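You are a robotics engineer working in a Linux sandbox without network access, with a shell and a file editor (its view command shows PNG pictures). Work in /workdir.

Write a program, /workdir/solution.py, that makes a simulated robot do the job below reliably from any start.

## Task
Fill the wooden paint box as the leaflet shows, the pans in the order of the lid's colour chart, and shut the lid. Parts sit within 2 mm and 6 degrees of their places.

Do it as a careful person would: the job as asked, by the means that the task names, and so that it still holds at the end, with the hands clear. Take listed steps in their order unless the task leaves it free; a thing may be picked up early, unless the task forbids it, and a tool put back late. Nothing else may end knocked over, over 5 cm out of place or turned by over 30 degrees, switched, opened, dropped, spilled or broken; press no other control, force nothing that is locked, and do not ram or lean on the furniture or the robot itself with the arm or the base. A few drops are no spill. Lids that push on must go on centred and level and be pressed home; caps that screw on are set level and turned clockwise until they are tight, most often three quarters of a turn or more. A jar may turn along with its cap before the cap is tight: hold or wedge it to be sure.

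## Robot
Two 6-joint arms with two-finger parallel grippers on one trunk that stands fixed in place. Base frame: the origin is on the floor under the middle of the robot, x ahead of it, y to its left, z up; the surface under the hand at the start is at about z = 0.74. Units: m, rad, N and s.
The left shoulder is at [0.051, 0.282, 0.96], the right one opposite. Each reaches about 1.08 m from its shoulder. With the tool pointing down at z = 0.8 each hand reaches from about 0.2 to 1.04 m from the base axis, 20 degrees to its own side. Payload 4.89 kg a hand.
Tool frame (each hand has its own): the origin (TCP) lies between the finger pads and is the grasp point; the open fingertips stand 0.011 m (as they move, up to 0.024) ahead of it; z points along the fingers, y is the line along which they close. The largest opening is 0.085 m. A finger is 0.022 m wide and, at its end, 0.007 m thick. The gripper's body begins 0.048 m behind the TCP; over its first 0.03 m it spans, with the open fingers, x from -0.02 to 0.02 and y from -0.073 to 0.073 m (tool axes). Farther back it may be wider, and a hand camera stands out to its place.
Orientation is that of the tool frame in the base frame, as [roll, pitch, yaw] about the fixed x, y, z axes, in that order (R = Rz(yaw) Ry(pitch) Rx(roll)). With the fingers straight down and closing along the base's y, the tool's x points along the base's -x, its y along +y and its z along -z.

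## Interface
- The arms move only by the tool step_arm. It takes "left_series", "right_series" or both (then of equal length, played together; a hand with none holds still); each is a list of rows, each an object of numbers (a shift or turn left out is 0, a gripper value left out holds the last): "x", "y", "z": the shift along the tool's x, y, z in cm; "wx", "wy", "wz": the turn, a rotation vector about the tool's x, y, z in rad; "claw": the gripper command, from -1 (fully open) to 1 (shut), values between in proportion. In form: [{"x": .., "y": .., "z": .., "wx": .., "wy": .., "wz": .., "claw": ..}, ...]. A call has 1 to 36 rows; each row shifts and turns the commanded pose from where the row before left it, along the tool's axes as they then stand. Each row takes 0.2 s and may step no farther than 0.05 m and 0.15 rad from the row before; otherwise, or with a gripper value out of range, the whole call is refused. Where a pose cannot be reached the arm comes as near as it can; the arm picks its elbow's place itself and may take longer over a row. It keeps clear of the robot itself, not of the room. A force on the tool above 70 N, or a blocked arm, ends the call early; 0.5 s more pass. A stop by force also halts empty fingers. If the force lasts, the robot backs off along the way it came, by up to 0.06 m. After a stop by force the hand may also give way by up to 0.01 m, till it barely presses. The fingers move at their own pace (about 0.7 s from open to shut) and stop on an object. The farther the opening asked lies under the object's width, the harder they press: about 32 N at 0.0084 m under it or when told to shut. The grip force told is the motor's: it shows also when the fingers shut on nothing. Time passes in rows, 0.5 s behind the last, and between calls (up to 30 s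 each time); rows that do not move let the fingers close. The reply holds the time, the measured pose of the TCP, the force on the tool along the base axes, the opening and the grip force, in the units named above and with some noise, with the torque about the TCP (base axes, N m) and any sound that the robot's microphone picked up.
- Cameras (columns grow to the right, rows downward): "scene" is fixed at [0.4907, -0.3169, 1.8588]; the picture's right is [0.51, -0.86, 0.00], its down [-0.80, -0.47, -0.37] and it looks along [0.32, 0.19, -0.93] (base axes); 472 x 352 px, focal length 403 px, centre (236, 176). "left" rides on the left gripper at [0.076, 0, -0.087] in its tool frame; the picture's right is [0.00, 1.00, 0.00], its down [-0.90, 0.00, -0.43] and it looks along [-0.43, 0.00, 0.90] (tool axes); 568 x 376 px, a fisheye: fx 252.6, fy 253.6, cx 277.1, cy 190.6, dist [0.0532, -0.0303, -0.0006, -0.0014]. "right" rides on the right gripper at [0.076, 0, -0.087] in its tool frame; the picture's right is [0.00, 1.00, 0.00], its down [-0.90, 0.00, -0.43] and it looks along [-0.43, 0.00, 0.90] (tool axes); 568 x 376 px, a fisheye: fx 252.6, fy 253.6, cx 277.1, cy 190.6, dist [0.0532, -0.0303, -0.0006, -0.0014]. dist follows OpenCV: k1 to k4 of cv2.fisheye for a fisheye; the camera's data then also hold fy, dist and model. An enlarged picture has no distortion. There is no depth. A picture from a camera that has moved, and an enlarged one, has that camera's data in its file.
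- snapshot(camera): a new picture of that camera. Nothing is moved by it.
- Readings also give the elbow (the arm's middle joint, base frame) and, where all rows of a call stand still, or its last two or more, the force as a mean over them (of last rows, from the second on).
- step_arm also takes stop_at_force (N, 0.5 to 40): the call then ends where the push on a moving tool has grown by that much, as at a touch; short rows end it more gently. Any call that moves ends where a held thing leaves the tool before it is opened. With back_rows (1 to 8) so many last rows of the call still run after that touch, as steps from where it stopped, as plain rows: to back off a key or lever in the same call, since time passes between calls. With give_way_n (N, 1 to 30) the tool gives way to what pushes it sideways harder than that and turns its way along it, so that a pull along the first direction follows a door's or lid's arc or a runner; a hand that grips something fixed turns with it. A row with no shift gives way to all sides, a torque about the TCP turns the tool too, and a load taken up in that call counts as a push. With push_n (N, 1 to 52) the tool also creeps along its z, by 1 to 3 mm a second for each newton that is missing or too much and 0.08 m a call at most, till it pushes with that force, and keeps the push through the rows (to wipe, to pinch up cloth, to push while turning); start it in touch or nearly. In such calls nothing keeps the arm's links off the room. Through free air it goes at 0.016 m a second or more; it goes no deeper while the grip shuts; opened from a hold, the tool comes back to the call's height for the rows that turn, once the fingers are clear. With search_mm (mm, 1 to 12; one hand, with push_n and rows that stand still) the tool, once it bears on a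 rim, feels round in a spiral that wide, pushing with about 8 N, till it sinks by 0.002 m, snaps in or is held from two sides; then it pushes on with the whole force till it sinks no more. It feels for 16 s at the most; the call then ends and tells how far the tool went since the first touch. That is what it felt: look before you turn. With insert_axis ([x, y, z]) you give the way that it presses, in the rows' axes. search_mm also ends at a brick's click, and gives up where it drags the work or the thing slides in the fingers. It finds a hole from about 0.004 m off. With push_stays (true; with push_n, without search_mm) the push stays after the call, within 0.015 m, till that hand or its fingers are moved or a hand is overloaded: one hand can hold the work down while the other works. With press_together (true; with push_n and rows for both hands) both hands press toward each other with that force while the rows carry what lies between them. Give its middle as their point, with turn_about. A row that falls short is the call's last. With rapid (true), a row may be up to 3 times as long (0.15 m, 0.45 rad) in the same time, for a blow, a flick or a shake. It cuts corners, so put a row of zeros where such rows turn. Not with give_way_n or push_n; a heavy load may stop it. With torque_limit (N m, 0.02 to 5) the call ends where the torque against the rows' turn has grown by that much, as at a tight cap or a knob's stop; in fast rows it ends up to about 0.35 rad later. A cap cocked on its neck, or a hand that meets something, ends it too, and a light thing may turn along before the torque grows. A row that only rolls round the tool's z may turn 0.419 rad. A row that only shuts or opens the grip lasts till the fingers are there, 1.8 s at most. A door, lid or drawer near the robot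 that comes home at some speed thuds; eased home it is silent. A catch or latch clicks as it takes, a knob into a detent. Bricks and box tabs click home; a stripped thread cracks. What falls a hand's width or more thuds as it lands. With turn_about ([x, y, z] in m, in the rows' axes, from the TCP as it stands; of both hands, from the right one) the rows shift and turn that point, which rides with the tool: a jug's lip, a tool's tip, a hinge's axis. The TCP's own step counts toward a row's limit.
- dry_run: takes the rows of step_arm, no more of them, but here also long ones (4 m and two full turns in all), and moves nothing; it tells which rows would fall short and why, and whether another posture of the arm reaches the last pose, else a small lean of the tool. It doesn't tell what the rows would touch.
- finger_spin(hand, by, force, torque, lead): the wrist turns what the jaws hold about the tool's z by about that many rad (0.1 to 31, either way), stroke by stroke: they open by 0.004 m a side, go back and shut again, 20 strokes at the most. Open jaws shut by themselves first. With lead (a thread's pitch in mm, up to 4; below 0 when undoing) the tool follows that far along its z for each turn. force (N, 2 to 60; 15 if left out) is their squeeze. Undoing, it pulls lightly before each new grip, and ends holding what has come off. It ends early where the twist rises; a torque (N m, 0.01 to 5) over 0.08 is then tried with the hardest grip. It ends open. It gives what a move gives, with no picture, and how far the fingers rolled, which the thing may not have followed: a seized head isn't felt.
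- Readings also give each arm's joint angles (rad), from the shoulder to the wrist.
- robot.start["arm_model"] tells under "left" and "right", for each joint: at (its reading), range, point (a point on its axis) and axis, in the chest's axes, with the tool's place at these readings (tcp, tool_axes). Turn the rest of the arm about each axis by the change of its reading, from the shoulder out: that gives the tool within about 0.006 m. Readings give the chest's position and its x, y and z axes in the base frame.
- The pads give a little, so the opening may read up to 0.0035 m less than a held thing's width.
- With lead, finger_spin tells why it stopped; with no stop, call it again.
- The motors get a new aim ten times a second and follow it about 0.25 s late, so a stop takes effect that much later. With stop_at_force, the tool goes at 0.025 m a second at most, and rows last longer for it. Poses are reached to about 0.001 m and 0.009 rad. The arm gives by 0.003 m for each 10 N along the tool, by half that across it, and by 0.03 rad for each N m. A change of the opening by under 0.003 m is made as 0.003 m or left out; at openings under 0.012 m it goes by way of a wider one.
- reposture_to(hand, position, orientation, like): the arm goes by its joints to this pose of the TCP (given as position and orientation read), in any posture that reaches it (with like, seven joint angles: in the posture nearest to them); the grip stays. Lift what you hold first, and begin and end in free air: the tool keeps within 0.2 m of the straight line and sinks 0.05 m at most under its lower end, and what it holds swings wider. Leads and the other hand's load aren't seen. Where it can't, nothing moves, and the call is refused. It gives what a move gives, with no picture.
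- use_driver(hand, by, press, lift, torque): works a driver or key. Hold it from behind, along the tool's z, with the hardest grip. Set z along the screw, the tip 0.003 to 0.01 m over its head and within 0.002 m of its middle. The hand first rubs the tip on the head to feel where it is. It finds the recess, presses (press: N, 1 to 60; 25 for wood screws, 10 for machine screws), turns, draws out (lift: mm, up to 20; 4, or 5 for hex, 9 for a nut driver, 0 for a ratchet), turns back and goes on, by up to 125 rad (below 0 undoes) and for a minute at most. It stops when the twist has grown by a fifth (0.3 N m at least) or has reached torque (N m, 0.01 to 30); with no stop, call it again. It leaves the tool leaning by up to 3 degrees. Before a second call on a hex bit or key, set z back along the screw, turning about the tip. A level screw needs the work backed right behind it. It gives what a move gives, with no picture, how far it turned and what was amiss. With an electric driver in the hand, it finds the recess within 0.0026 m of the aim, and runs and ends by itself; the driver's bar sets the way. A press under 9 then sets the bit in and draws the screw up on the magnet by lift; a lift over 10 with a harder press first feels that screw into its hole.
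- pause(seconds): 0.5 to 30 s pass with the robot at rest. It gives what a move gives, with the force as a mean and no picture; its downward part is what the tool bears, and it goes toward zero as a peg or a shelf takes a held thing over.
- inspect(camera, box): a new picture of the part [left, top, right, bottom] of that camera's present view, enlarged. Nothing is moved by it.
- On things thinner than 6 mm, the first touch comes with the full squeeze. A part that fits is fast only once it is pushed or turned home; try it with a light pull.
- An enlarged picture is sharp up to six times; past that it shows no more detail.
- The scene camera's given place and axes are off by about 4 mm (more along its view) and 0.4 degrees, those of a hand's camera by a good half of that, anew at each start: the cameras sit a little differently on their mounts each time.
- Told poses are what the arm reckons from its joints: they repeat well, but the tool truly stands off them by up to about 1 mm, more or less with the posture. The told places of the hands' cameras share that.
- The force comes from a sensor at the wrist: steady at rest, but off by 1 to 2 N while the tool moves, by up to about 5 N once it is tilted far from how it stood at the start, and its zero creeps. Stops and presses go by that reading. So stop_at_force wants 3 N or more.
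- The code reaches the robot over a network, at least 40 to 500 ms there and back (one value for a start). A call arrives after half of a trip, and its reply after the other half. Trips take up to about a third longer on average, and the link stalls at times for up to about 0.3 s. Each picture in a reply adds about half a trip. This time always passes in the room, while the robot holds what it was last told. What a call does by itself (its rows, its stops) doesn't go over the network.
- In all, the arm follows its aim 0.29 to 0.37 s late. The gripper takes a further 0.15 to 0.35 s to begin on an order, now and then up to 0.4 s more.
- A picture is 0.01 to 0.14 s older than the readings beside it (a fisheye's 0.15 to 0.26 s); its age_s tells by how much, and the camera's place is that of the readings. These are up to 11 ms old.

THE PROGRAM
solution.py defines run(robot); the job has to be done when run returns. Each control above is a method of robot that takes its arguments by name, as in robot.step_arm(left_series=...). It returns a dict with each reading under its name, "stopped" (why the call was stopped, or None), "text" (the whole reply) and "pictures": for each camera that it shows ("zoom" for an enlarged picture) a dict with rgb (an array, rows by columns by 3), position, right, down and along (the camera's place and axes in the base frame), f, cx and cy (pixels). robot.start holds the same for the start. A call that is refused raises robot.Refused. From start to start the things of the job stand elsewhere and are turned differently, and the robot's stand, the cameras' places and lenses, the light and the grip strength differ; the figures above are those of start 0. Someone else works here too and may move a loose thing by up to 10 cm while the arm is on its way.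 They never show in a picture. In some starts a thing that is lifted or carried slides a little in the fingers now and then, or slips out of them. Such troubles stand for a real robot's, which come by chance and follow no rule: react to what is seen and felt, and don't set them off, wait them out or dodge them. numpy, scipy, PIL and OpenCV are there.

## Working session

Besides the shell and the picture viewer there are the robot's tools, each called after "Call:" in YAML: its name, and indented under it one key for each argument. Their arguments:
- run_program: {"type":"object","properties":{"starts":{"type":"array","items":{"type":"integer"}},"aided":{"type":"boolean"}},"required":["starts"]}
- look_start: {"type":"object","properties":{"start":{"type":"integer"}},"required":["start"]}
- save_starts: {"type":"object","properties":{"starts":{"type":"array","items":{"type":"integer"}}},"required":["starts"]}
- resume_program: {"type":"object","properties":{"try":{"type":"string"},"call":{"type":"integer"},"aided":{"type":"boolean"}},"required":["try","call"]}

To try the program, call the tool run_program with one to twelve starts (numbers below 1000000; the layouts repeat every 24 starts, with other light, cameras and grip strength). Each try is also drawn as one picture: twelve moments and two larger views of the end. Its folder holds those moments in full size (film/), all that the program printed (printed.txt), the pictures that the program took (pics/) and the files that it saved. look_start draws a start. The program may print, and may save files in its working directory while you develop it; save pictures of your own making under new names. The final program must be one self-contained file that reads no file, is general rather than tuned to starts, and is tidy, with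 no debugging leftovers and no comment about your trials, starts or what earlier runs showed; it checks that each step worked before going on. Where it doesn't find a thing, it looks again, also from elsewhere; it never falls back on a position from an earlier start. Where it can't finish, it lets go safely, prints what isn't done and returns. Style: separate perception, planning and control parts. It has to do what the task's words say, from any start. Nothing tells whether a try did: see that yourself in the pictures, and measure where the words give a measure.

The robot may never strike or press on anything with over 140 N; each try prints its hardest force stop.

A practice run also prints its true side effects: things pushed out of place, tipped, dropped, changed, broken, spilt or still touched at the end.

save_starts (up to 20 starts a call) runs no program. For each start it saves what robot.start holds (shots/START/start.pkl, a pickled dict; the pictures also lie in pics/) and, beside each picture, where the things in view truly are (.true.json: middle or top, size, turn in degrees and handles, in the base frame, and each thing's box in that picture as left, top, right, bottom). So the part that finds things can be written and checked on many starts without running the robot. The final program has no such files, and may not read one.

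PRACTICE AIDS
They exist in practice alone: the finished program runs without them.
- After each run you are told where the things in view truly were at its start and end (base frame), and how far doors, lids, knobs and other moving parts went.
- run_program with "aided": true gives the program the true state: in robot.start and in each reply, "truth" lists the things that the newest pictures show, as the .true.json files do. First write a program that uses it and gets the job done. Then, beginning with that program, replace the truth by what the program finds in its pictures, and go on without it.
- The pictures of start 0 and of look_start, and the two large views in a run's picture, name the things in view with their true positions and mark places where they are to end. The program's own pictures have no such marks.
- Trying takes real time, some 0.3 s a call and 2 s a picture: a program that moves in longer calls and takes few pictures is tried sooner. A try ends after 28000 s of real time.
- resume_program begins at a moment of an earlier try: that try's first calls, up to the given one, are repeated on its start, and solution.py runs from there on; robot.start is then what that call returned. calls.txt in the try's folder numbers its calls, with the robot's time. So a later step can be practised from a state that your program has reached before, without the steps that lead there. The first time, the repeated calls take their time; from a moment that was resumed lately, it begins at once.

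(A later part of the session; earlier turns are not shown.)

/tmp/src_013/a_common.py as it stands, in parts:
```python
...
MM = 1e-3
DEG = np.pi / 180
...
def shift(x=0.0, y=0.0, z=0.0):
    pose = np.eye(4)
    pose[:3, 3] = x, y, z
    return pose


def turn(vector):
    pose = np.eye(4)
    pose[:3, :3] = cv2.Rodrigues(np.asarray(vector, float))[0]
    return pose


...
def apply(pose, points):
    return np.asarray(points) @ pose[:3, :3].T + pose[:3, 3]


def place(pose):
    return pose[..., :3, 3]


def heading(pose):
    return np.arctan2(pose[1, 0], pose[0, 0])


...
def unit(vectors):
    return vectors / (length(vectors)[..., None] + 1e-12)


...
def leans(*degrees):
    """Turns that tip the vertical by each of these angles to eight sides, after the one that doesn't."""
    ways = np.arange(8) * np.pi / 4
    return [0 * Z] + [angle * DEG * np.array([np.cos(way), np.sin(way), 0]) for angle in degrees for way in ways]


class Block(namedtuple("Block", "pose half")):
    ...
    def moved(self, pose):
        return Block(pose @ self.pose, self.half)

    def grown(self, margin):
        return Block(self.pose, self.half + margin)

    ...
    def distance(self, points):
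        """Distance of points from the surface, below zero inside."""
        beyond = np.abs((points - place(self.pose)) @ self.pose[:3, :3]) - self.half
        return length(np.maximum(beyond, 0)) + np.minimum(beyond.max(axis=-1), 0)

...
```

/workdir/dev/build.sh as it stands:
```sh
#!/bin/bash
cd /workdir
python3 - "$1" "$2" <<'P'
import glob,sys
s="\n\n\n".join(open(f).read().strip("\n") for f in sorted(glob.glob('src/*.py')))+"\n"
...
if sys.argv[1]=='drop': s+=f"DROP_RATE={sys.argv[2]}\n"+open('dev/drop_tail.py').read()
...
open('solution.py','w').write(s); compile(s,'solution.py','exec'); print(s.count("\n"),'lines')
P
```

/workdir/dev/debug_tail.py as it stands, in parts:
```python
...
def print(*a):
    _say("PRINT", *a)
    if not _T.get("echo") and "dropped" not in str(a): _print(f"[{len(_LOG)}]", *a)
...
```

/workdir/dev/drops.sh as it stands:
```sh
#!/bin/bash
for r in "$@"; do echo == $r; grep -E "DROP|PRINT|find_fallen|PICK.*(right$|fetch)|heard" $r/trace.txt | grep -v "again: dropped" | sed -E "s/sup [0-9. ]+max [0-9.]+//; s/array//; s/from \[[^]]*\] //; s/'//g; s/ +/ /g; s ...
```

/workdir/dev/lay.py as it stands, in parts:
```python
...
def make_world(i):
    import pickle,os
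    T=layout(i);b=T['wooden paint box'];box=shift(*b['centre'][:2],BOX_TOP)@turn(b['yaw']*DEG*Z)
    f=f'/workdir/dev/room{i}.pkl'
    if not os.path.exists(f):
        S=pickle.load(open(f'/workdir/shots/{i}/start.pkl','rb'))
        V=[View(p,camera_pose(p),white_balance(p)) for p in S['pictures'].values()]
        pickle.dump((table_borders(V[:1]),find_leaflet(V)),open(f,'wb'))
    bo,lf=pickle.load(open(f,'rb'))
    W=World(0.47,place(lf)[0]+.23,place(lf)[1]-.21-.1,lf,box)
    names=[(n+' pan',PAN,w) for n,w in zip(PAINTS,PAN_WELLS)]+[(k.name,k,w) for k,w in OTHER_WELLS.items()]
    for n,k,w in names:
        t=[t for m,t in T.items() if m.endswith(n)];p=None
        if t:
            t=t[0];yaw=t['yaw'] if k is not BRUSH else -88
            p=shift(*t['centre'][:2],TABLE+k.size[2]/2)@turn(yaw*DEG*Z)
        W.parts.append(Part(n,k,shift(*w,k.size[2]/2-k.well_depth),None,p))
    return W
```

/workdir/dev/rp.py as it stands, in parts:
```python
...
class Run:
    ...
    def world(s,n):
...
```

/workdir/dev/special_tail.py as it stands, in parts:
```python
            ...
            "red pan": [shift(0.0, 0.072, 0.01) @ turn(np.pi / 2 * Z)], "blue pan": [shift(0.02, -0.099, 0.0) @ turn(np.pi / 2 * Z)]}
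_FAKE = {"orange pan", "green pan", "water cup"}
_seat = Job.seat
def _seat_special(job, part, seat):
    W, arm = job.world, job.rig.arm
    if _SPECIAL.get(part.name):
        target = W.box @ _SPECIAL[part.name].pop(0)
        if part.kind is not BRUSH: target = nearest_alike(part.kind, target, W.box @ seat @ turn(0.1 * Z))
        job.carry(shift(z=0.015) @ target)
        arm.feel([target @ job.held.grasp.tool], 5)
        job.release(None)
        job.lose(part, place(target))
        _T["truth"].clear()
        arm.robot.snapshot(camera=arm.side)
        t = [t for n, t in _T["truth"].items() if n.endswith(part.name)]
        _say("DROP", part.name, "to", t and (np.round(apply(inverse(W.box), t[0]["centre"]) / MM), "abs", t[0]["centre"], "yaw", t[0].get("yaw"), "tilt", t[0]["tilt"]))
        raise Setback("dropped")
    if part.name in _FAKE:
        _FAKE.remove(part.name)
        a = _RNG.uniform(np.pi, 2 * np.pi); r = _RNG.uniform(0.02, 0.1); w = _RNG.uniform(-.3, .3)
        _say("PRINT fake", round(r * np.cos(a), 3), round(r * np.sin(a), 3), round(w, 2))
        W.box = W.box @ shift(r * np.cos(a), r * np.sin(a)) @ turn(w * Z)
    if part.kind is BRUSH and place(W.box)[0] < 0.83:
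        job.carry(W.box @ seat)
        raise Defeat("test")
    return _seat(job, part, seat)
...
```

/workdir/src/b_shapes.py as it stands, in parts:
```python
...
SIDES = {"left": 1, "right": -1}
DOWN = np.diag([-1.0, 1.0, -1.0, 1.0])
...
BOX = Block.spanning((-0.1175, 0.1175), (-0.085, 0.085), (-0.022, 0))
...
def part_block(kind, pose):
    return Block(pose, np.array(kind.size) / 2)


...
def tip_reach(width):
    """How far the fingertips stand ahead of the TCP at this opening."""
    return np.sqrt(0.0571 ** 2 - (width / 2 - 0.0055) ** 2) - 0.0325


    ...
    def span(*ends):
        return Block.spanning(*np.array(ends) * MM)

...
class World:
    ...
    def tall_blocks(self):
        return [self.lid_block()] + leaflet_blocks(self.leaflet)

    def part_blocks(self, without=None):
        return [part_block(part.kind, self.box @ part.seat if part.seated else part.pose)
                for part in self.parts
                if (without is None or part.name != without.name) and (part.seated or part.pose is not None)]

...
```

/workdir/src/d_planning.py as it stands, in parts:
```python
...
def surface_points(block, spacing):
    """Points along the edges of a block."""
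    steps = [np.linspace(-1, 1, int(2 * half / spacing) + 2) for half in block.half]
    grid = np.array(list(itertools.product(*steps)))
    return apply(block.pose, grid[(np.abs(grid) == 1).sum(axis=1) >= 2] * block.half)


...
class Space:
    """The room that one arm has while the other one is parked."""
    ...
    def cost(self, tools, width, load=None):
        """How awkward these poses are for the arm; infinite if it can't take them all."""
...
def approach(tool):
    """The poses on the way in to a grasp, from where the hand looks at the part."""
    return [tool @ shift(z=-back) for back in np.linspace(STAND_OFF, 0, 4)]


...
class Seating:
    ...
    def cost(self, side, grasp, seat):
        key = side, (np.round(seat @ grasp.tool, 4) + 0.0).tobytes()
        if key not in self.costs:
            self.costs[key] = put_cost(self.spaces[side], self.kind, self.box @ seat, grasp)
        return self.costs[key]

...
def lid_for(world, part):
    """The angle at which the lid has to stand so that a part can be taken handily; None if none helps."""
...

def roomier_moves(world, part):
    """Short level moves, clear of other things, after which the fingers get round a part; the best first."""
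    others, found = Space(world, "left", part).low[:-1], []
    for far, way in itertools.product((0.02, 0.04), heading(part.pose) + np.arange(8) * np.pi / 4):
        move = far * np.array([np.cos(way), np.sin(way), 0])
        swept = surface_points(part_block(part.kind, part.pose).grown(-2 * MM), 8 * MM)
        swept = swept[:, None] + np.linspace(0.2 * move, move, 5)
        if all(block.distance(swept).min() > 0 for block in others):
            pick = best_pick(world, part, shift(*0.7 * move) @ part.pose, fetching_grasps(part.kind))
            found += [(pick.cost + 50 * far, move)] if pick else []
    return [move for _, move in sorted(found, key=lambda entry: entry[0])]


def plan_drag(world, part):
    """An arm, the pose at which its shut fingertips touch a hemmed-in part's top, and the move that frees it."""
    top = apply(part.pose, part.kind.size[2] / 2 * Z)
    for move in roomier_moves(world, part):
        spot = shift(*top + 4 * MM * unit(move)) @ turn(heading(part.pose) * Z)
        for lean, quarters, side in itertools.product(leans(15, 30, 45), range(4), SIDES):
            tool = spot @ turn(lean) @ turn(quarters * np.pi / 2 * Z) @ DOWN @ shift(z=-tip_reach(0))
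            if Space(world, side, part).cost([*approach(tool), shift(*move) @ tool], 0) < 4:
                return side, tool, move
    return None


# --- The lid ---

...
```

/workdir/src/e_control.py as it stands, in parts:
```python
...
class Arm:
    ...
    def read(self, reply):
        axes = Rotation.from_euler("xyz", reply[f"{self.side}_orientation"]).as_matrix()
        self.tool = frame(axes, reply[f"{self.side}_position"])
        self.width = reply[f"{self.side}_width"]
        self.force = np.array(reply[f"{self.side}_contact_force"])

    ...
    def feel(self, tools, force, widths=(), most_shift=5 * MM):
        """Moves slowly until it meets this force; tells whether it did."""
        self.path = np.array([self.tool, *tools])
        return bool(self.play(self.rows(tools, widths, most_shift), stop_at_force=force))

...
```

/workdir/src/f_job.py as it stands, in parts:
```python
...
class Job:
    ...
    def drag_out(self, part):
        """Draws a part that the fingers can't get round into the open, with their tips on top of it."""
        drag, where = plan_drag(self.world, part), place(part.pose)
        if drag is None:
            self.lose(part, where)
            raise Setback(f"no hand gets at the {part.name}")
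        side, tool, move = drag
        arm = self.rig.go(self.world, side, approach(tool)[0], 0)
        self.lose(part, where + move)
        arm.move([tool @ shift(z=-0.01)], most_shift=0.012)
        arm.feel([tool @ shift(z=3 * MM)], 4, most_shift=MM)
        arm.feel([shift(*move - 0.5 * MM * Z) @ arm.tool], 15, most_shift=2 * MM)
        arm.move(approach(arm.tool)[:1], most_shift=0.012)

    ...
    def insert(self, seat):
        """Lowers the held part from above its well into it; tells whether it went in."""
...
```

View /workdir/view/m.png

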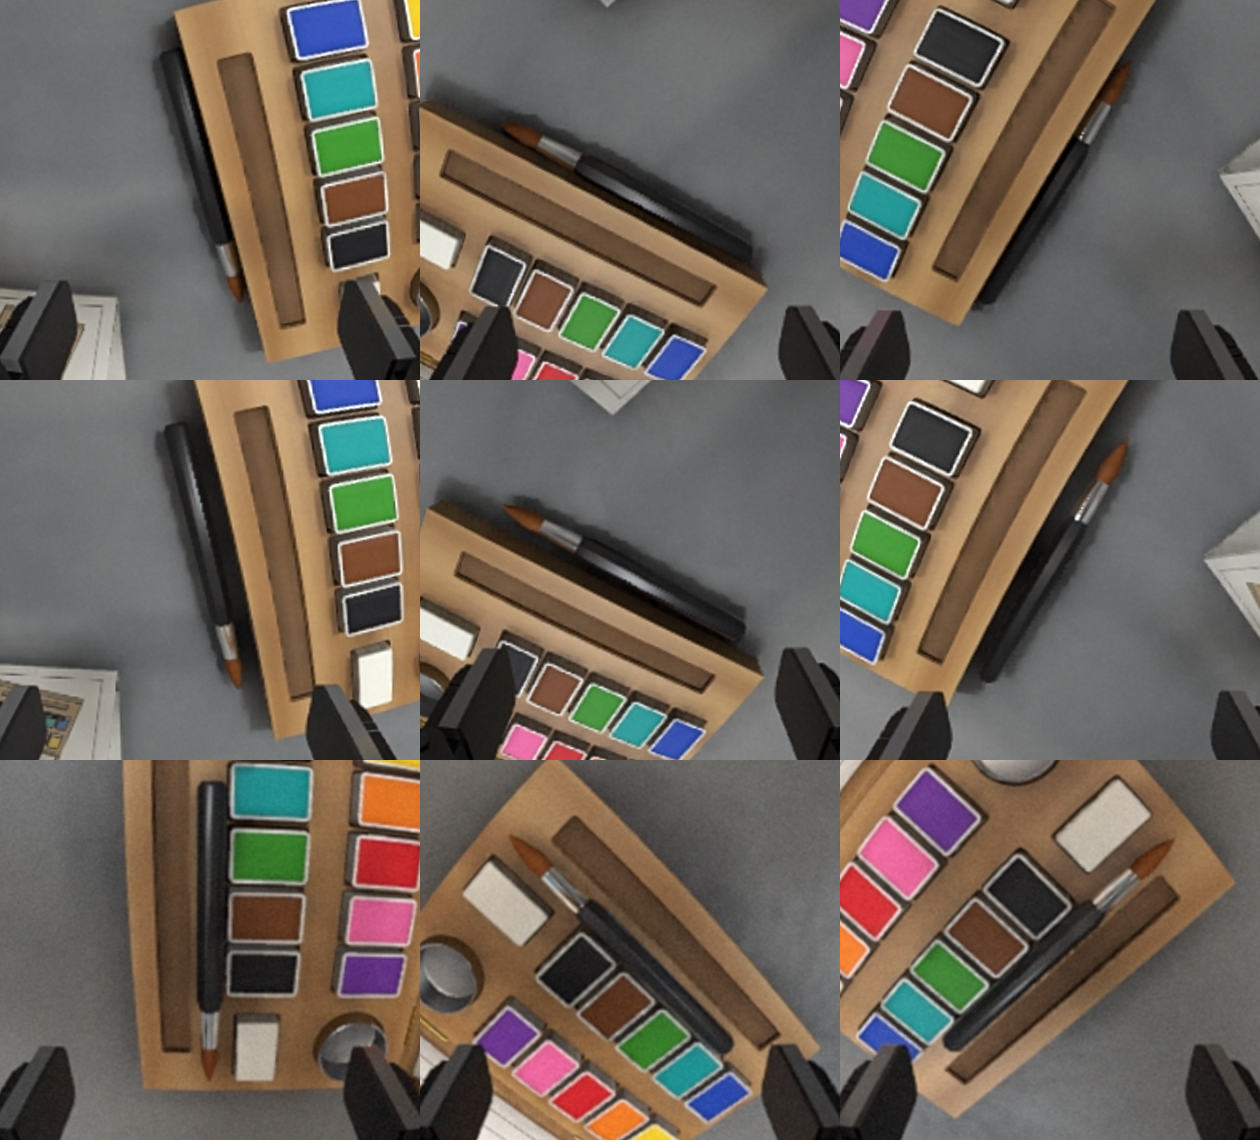

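```bash
cd /workdir && cat > /tmp/e.py <<'E'
import sys;sys.path.insert(0,'/workdir/dev');from ed import Ed
with Ed('src/d_planning.py') as e:
    e.span("def roomier_moves(","# --- The lid ---",'''def roomier_moves(world, part):
    """Short level moves that take a part away from the things around it and past them, the best first."""
    def crowding(move):
        return sum(1 / (abs(block.distance(place(part.pose) + move)) + 5 * MM) ** 2 for block in others)

    others = world.part_blocks(part) + world.tall_blocks() + [BOX.moved(world.box)]
    body = surface_points(part_block(part.kind, part.pose).grown(-2 * MM), 8 * MM)[:, None]
    moves = [apply(turn((heading(part.pose) + way * DEG) * Z), 0.03 * X) for way in range(0, 360, 90)]
    return [move for move in sorted(moves, key=crowding)
            if all(block.distance(body + np.linspace(0.2 * move, move, 5)).min() > 0 for block in others)]


def plan_drag(world, part):
    """An arm, the pose at which its shut fingertips touch a hemmed-in part's top, and the move that frees it."""
    top = apply(part.pose, part.kind.size[2] / 2 * Z)
    for move, tilt, ahead in itertools.product(roomier_moves(world, part), (0, 15, 30, 45), (-4, -2, 0, 2, 4)):
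        spot = shift(*top + ahead * MM * unit(move)) @ turn(heading(part.pose) * Z)
        for way, quarters, side in itertools.product((-1, 1), range(4), SIDES):
            lean = turn(way * tilt * DEG * unit(move) @ spot[:3, :3])
            tool = spot @ lean @ turn(quarters * np.pi / 2 * Z) @ DOWN @ shift(z=-tip_reach(0))
            if Space(world, side, part).cost([*approach(tool), shift(*move) @ tool], 0) < 4:
                return side, tool, move
    return None


''')
with Ed('src/f_job.py') as e:
    e.rep('''        arm.feel([shift(*move - 0.5 * MM * Z) @ arm.tool], 15, most_shift=2 * MM)
''','''        pressed = shift(z=-1.5 * MM) @ arm.tool
        arm.feel([pressed, shift(*move) @ pressed], 15, most_shift=2 * MM)
''')
with Ed('dev/special_tail.py') as e:
    e.rep('_FAKE = {"orange pan", "green pan", "water cup"}','''_FAKE = set()
_put_in = Job.put_in
Job.put_in = lambda job, part: part.name not in ("green pan", "brown pan", "black pan", "brush") or _put_in(job, part)
Job.TRIES = 50''')
    e.rep(" and place(W.box)[0] < 0.83","")
E
python3 /tmp/e.py; export OMP_NUM_THREADS=1 OPENBLAS_NUM_THREADS=1; cat > /tmp/a.py <<'E'
import time,sys
for f in 'a_common b_shapes c_perception d_planning'.split(): exec(open(f'/workdir/src/{f}.py').read())
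exec(open('/workdir/dev/lay.py').read())
for i in range(0,24,2):
  out=[]
  for pose in (shift(-.014,-.092,-.015),shift(-.014,-.098,-.015),shift(.035,-.042,.007),shift(-.125,0,-.015)@turn(np.pi/2*Z),shift(0,.017,.007)):
    t=time.time();W=make_world(i)
    for p in W.parts[:12]: p.seated=True
    p=W.parts[12];p.pose=W.box@pose
    l=lid_for(W,p)
    d=plan_drag(W,p) if l is None else None
    out.append(f"{'pick' if l else d and (d[0][0],round(np.arccos(-d[1][2,2])/DEG),round((apply(d[1],tip_reach(0)*Z)-place(p.pose))@unit(d[2])/MM),(d[2]@W.box[:3,:2]/MM).round().astype(int).tolist())} {time.time()-t:.0f}s")
  print(i,*out,sep=' | ')
E
python3 /tmp/a.py; dev/build.sh special
```

```text
0 | ('r', 45, -2, [-30, 0]) 1s | ('r', 0, 0, [0, -30]) 0s | ('r', 15, -4, [0, -30]) 0s | ('l', 30, -4, [0, -30]) 2s | ('l', 15, -4, [30, 0]) 1s
2 | ('r', 45, -4, [-30, 0]) 1s | ('r', 0, 0, [0, -30]) 1s | ('r', 0, -4, [0, -30]) 1s | ('l', 30, -4, [0, -30]) 3s | ('r', 0, -4, [30, 0]) 1s
4 | ('r', 45, -4, [-30, 0]) 2s | ('r', 0, 0, [0, -30]) 0s | ('r', 0, -4, [0, -30]) 0s | ('l', 30, -4, [0, -30]) 2s | ('r', 0, -4, [30, 0]) 1s
6 | ('l', 45, -4, [30, 0]) 2s | ('l', 0, 0, [0, -30]) 1s | ('r', 0, -4, [0, -30]) 1s | None 2s | ('r', 0, -4, [30, 0]) 1s
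8 | ('r', 45, -4, [30, 0]) 1s | ('r', 0, 0, [0, -30]) 0s | ('r', 0, -4, [0, -30]) 0s | ('l', 30, -4, [0, -30]) 2s | ('r', 0, -4, [30, 0]) 1s
10 | ('r', 45, -4, [30, 0]) 1s | ('r', 0, 0, [0, -30]) 1s | ('l', 15, -4, [0, -30]) 1s | ('l', 30, -4, [0, -30]) 2s | ('r', 45, -4, [30, 0]) 1s
12 | ('l', 45, -4, [30, 0]) 2s | ('l', 0, 0, [0, -30]) 1s | ('l', 0, -4, [0, -30]) 1s | ('l', 30, -4, [0, -30]) 2s | ('l', 0, -4, [30, 0]) 1s
14 | None 1s | ('r', 0, 0, [0, -30]) 0s | ('r', 15, -4, [0, -30]) 0s | ('l', 30, -4, [0, -30]) 2s | ('r', 0, 4, [-30, 0]) 1s
16 | ('r', 45, -4, [-30, 0]) 1s | ('l', 15, 0, [0, -30]) 1s | ('l', 15, -4, [0, -30]) 0s | ('l', 30, -4, [0, -30]) 2s | ('l', 15, -4, [30, 0]) 0s
18 | ('r', 45, -4, [30, 0]) 2s | ('l', 0, 0, [0, -30]) 1s | ('l', 0, -4, [0, -30]) 1s | ('l', 30, -4, [0, -30]) 2s | ('l', 0, -4, [30, 0]) 1s
20 | ('l', 45, -4, [30, 0]) 2s | ('l', 0, 0, [0, -30]) 1s | ('l', 0, -4, [0, -30]) 1s | ('l', 30, -4, [0, -30]) 2s | ('l', 0, -4, [30, 0]) 1s
22 | ('r', 45, -4, [30, 0]) 2s | ('l', 0, 0, [0, -30]) 1s | ('l', 0, -4, [0, -30]) 1s | ('l', 30, -4, [0, -30]) 2s | ('l', 0, -4, [30, 0]) 1s
2217 lines
```

```bash
cd /workdir && cat > /tmp/e.py <<'E'
import sys;sys.path.insert(0,'/workdir/dev');from ed import Ed
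with Ed('src/d_planning.py') as e:
    e.span("    for move, tilt, ahead in itertools","            if Space(world, side, part).cost([*approach",'''    for move, lean, ahead in itertools.product(roomier_moves(world, part), leans(15, 30, 45), (-4, -2, 0, 2)):
        spot = shift(*top + ahead * MM * unit(move)) @ turn(heading(part.pose) * Z) @ turn(lean)
        for quarters, side in itertools.product(range(4), SIDES):
            tool = spot @ turn(quarters * np.pi / 2 * Z) @ DOWN @ shift(z=-tip_reach(0))
''')
E
python3 /tmp/e.py; export OMP_NUM_THREADS=1 OPENBLAS_NUM_THREADS=1; python3 /tmp/a.py | cut -d'|' -f1,2,5; dev/build.sh special
```

```text
0 | ('r', 15, 2, [0, -30]) 1s | ('l', 15, 2, [-30, 0]) 2s 
2 | ('r', 15, 2, [0, -30]) 1s | ('l', 15, 2, [-30, 0]) 1s 
4 | ('r', 15, 2, [0, -30]) 1s | ('l', 15, 2, [-30, 0]) 1s 
6 | ('l', 15, 2, [0, -30]) 1s | ('r', 15, 2, [-30, 0]) 1s 
8 | ('r', 15, 2, [0, -30]) 0s | ('l', 15, 2, [-30, 0]) 1s 
10 | ('r', 15, 2, [0, -30]) 1s | ('l', 15, 2, [-30, 0]) 1s 
12 | ('l', 15, 2, [0, -30]) 1s | ('l', 15, 2, [-30, 0]) 1s 
14 | None 2s | ('l', 15, 2, [-30, 0]) 1s 
16 | ('r', 30, 2, [0, -30]) 1s | ('l', 15, 2, [-30, 0]) 1s 
18 | ('l', 15, 2, [0, -30]) 1s | ('l', 15, 2, [-30, 0]) 2s 
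20 | ('l', 15, 2, [0, -30]) 1s | ('l', 15, 2, [-30, 0]) 1s 
22 | ('l', 15, 2, [0, -30]) 1s | ('l', 15, 2, [-30, 0]) 2s 
2216 lines
```

Call:
run_program:
  starts: [17,20]
  aided: true

```text
start 17: the program ran to its end; ended at 612 s after 178 calls; force stops 0; side effects: none; picture: runs/017_start17/film.png
truly, at the start (base frame, m): wooden paint box middle [0.872, -0.135, 0.751], turned 15.0 degrees; large green pan middle [0.748, 0.251, 0.748], turned 40.0 degrees; large red pan middle [0.534, 0.004, 0.748], turned -25.0 degrees; large blue pan middle [0.62, 0.12, 0.748], turned 37.0 degrees; large yellow pan middle [0.685, 0.243, 0.748], turned -47.0 degrees; large black pan middle [0.608, 0.043, 0.748], turned 10.0 degrees; large pink pan middle [0.826, 0.19, 0.748], turned -14.0 degrees; large brown pan middle [0.697, 0.027, 0.748], turned -174.0 degrees; large teal pan middle [0.767, -0.359, 0.748], turned -167.0 degrees; large orange pan middle [0.696, -0.371, 0.748], turned -48.0 degrees; large purple pan middle [0.731, -0.289, 0.748], turned 165.0 degrees; steel water cup middle [0.691, -0.213, 0.751], turned 171.0 degrees; white wax block middle [0.58, -0.133, 0.747], turned -5.0 degrees; travel brush middle [0.827, -0.401, 0.747], turned 143.0 degrees; paint box lid middle [0.835, 0.005, 0.824], turned to 125.0 degrees (shut 0.0, open 125.0)
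truly, at the end (base frame, m): wooden paint box middle [0.872, -0.135, 0.751], turned 15.0 degrees; large green pan middle [0.847, -0.156, 0.763], turned 15.0 degrees; large red pan middle [0.534, 0.004, 0.748], turned -25.0 degrees; large blue pan middle [0.62, 0.12, 0.748], turned 37.0 degrees; large yellow pan middle [0.685, 0.243, 0.748], turned -47.0 degrees; large black pan middle [0.907, -0.14, 0.763], turned 15.0 degrees; large pink pan middle [0.826, 0.19, 0.748], turned -14.0 degrees; large brown pan middle [0.877, -0.148, 0.763], turned -165.0 degrees; large teal pan middle [0.767, -0.359, 0.748], turned -167.0 degrees; large orange pan middle [0.696, -0.371, 0.748], turned -48.0 degrees; large purple pan middle [0.731, -0.289, 0.748], turned 165.0 degrees; steel water cup middle [0.691, -0.213, 0.751], turned 171.0 degrees; white wax block middle [0.58, -0.133, 0.747], turned -5.0 degrees; travel brush middle [0.929, -0.256, 0.758], turned -60.0 degrees
truly, parts that move: paint box lid turns from 0 (shut) to 125 (open) degrees: 125 at the start, 125 to 125 on the way, 125 at the end
[179] untimeError: debug abort

cpu 270s sim 611s calls 179

start 20: the program ran to its end; ended at 1109 s after 274 calls; force stops 0; side effects: none; picture: runs/017_start20/film.png
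truly, at the start (base frame, m): wooden paint box middle [0.81, -0.02, 0.751], turned -90.0 degrees; large green pan middle [0.654, 0.152, 0.748], turned -115.0 degrees; large red pan middle [0.842, 0.3, 0.748], turned 81.0 degrees; large blue pan middle [0.651, 0.016, 0.748], turned 174.0 degrees; large yellow pan middle [0.766, 0.141, 0.748], turned 173.0 degrees; large black pan middle [0.62, -0.119, 0.748], turned -124.0 degrees; large pink pan middle [0.874, 0.223, 0.748], turned 163.0 degrees; large brown pan middle [0.686, -0.276, 0.748], turned 89.0 degrees; large teal pan middle [0.757, -0.277, 0.748], turned 5.0 degrees; large orange pan middle [0.826, -0.299, 0.748], turned 85.0 degrees; large purple pan middle [0.93, -0.264, 0.748], turned -6.0 degrees; steel water cup middle [0.699, -0.185, 0.751], turned -148.0 degrees; white wax block middle [0.845, 0.155, 0.747], turned -120.0 degrees; travel brush middle [0.877, -0.255, 0.747], turned 158.0 degrees; paint box leaflet middle [1.092, -0.333, 0.873], turned -82.0 degrees
truly, at the end (base frame, m): wooden paint box middle [0.807, -0.02, 0.751], turned -90.0 degrees; large green pan middle [0.793, 0.01, 0.763], turned 90.0 degrees; large red pan middle [0.842, 0.3, 0.748], turned 81.0 degrees; large blue pan middle [0.652, 0.017, 0.748], turned 173.0 degrees; large yellow pan middle [0.766, 0.141, 0.748], turned 173.0 degrees; large black pan middle [0.793, -0.052, 0.763], turned -90.0 degrees; large pink pan middle [0.874, 0.223, 0.748], turned 163.0 degrees; large brown pan middle [0.793, -0.021, 0.763], turned 90.0 degrees; large teal pan middle [0.757, -0.277, 0.748], turned 5.0 degrees; large orange pan middle [0.826, -0.299, 0.748], turned 85.0 degrees; large purple pan middle [0.93, -0.264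, 0.748], turned -6.0 degrees; steel water cup middle [0.699, -0.185, 0.751], turned -148.0 degrees; white wax block middle [0.845, 0.155, 0.747], turned -120.0 degrees; travel brush middle [0.745, -0.018, 0.765], turned 0.0 degrees
truly, parts that move: paint box lid turns from 0 (shut) to 125 (open) degrees: 125 at the start, 125 to 125 on the way, 125 at the end
[32] Trying again: the green pan isn't where it was.
[102] Trying again: the brush isn't where it was.
[176] Trying again: the brush isn't where it was.
[186] Trying again: the brush isn't where it was.
[195] Trying again: the brush isn't where it was.
[205] Trying again: the brush isn't where it was.
[224] Trying again: the brush isn't where it was.
[271] Giving up: test.
[275] Not done: the yellow pan isn't in its place; the orange pan isn't in its place; the red pan isn't in its place; the pink pan isn't in its place; the purple pan isn't in its place; the blue pan isn't in its place; the teal pan isn't in its place; the wax block isn't in its place; the water cup isn't in its place; the brush isn't in its place; the lid isn't shut.
cpu 520s sim 1109s calls 275
```

```bash
cd /workdir; dev/drops.sh runs/017_*
```

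```text
== runs/017_start17
[81] DROP brush to (([ -15., -107., -15.]), abs, [0.885, -0.242, 0.747], yaw, -114.0, tilt, 90)
[90] find_fallen [170. 14. 14.] q0.70 885.6,-242.9,747.0@11.4 tilt 0
[90] DRAG_OUT brush PRINT
[109] DROP brush to (([ 21., -42., 7.]), abs, [0.903, -0.17, 0.769], yaw, 105.0, tilt, 90)
[115] find_fallen [170. 14. 14.] q0.87 903.1,-170.6,769.0@15.4 tilt 0
[115] DRAG_OUT brush PRINT
[126] find_fallen [170. 14. 14.] q0.94 908.7,-190.6,765.3@15.9 tilt 0
[138] DROP brush to (([ 24., -131., -4.]), abs, [0.929, -0.256, 0.758], yaw, -60.0, tilt, 82)
[144] find_fallen None
[152] find_fallen None
[162] find_fallen None
[179] PRINT untimeError: debug abort
== runs/017_start20
[32] ! the green pan isnt where it was.
[88] DROP brush to (([-15., -97., -15.]), abs, [0.71, -0.005, 0.747], yaw, -178.0, tilt, 90)
[90] DRAG_OUT brush PRINT
[102] ! the brush isnt where it was.
[108] find_fallen [170. 14. 14.] q0.60 681.1,-7.3,747.0@-88.4 tilt 0
[120] DROP brush to (([ 20., -42., 7.]), abs, [0.765, -0.04, 0.769], yaw, 180.0, tilt, 90)
[126] find_fallen [170. 14. 14.] q0.81 765.9,-40.8,769.0@-91.0 tilt 0
[126] DRAG_OUT brush PRINT
[138] find_fallen [170. 14. 14.] q0.90 745.9,-39.7,769.0@-88.7 tilt 0
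[150] DROP brush to (([ 6., -105., 6.]), abs, [0.702, -0.026, 0.768], yaw, 51.0, tilt, 87)
[156] find_fallen None
[164] find_fallen None
[173] find_fallen [170. 14. 14.] q0.60 703.3,-25.9,767.6@-40.2 tilt 9
[176] ! the brush isnt where it was.
[182] find_fallen [170. 14. 14.] q0.62 703.1,-26.0,767.2@-39.8 tilt 6
[186] ! the brush isnt where it was.
[192] find_fallen [170. 14. 14.] q0.60 702.7,-27.0,767.4@-39.6 tilt 9
[195] ! the brush isnt where it was.
[201] find_fallen [170. 14. 14.] q0.63 701.0,-29.1,766.9@-37.5 tilt 4
[205] ! the brush isnt where it was.
[211] find_fallen None
[220] find_fallen [170. 14. 14.] q0.61 703.1,-26.4,766.1@-39.6 tilt 7
[224] ! the brush isnt where it was.
[230] find_fallen [170. 14. 14.] q0.61 701.0,-28.8,767.1@-37.6 tilt 9
[234] PICK brush left tilt 20 w14 o26 fetch
[254] DROP brush to (([-20., 0., 16.]), abs, [0.807, 0.0, 0.778], yaw, 25.0, tilt, 90)
[263] find_fallen [170. 14. 14.] q0.75 807.7,-0.5,777.8@-65.7 tilt 0
[271] PRINT Giving up: test.
[275] PRINT Not done: the yellow pan isnt in its place; the orange pan isnt in its place; the red pan isnt in its place; the pink pan isnt in its plac
```

```bash
cd /workdir && ls -la . src dev && wc -l src/*.py && cat dev/build.sh
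```

```text
.:
total 140
drwxr-xr-x  9 agent agent   4096 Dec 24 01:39 .
drwxr-xr-x 22 root  root    4096 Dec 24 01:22 ..
drwxr-xr-x  2 agent agent   4096 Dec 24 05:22 dev
drwxr-xr-x  2 agent agent   4096 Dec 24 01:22 pics
drwxr-xr-x 43 agent agent   4096 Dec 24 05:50 runs
drwxr-xr-x 26 agent agent   4096 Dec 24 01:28 shots
-rw-r--r--  1 agent agent 105632 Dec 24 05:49 solution.py
drwxr-xr-x  2 agent agent   4096 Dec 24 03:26 src
drwxr-xr-x  3 agent agent   4096 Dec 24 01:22 start0
drwxr-xr-x  2 agent agent   4096 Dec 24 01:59 view

dev:
total 204
drwxr-xr-x 2 agent agent 4096 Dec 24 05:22 .
drwxr-xr-x 9 agent agent 4096 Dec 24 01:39 ..
-rwxr-xr-x 1 agent agent  486 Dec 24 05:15 build.sh
-rw-r--r-- 1 agent agent 1095 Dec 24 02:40 calls.py
-rw-r--r-- 1 agent agent 2128 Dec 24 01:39 core_tmp.py
-rw-r--r-- 1 agent agent 5256 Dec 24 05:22 debug_tail.py
-rw-r--r-- 1 agent agent 1672 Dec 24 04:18 drop_tail.py
-rwxr-xr-x 1 agent agent  294 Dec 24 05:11 drops.sh
-rw-r--r-- 1 agent agent  427 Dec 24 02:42 ed.py
-rw-r--r-- 1 agent agent 1162 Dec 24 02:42 lay.py
-rw-r--r-- 1 agent agent  772 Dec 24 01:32 m1.py
-rw-r--r-- 1 agent agent 1090 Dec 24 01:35 m2.py
-rw-r--r-- 1 agent agent  697 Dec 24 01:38 m3.py
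-rw-r--r-- 1 agent agent 2851 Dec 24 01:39 m4.py
-rw-r--r-- 1 agent agent 2396 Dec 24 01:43 m5.py
-rw-r--r-- 1 agent agent  625 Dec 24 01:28 mont.py
-rw-r--r-- 1 agent agent 2282 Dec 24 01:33 probe_lib.py
-rw-r--r-- 1 agent agent  350 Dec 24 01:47 room0.pkl
-rw-r--r-- 1 agent agent  350 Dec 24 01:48 room1.pkl
-rw-r--r-- 1 agent agent  350 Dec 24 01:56 room10.pkl
-rw-r--r-- 1 agent agent  350 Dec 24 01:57 room11.pkl
-rw-r--r-- 1 agent agent  350 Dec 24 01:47 room12.pkl
-rw-r--r-- 1 agent agent  350 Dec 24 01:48 room13.pkl
-rw-r--r-- 1 agent agent  350 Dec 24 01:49 room14.pkl
-rw-r--r-- 1 agent agent  350 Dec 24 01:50 room15.pkl
-rw-r--r-- 1 agent agent  350 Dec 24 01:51 room16.pkl
-rw-r--r-- 1 agent agent  350 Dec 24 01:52 room17.pkl
-rw-r--r-- 1 agent agent  350 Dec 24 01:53 room18.pkl
-rw-r--r-- 1 agent agent  350 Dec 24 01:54 room19.pkl
-rw-r--r-- 1 agent agent  350 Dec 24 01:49 room2.pkl
-rw-r--r-- 1 agent agent  350 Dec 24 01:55 room20.pkl
-rw-r--r-- 1 agent agent  350 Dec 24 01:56 room21.pkl
-rw-r--r-- 1 agent agent  350 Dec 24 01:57 room22.pkl
-rw-r--r-- 1 agent agent  350 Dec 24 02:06 room23.pkl
-rw-r--r-- 1 agent agent  350 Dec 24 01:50 room3.pkl
-rw-r--r-- 1 agent agent  350 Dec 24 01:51 room4.pkl
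-rw-r--r-- 1 agent agent  350 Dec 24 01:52 room5.pkl
-rw-r--r-- 1 agent agent  350 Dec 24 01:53 room6.pkl
-rw-r--r-- 1 agent agent  350 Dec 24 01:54 room7.pkl
-rw-r--r-- 1 agent agent  350 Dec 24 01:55 room8.pkl
-rw-r--r-- 1 agent agent  350 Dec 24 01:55 room9.pkl
-rw-r--r-- 1 agent agent 3503 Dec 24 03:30 rp.py
-rw-r--r-- 1 agent agent 1833 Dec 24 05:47 special_tail.py
-rw-r--r-- 1 agent agent 1786 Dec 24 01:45 t1.py
-rw-r--r-- 1 agent agent 2067 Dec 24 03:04 t2.py
-rw-r--r-- 1 agent agent 2427 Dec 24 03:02 t3.py
-rw-r--r-- 1 agent agent 1400 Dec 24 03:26 t4.py
-rw-r--r-- 1 agent agent 1818 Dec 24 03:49 t5.py
-rw-r--r-- 1 agent agent 1275 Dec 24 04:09 t6.py
-rw-r--r-- 1 agent agent 2193 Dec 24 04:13 t7.py

src:
total 116
drwxr-xr-x 2 agent agent  4096 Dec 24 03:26 .
drwxr-xr-x 9 agent agent  4096 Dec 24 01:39 ..
-rw-r--r-- 1 agent agent  3447 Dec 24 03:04 a_common.py
-rw-r--r-- 1 agent agent  7979 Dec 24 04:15 b_shapes.py
-rw-r--r-- 1 agent agent 33847 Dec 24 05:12 c_perception.py
-rw-r--r-- 1 agent agent 28803 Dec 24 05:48 d_planning.py
-rw-r--r-- 1 agent agent  6662 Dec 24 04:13 e_control.py
-rw-r--r-- 1 agent agent 17802 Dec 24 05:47 f_job.py
  117 src/a_common.py
  188 src/b_shapes.py
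  670 src/c_perception.py
  570 src/d_planning.py
  146 src/e_control.py
  397 src/f_job.py
 2088 total
#!/bin/bash
cd /workdir
python3 - "$1" "$2" <<'P'
import glob,sys
s="\n\n\n".join(open(f).read().strip("\n") for f in sorted(glob.glob('src/*.py')))+"\n"
if sys.argv[1] in('debug','drop','special'): s+=open('dev/debug_tail.py').read()
if sys.argv[1]=='drop': s+=f"DROP_RATE={sys.argv[2]}\n"+open('dev/drop_tail.py').read()
if sys.argv[1]=='special': s+=open('dev/special_tail.py').read()
open('solution.py','w').write(s); compile(s,'solution.py','exec'); print(s.count("\n"),'lines')
P
```

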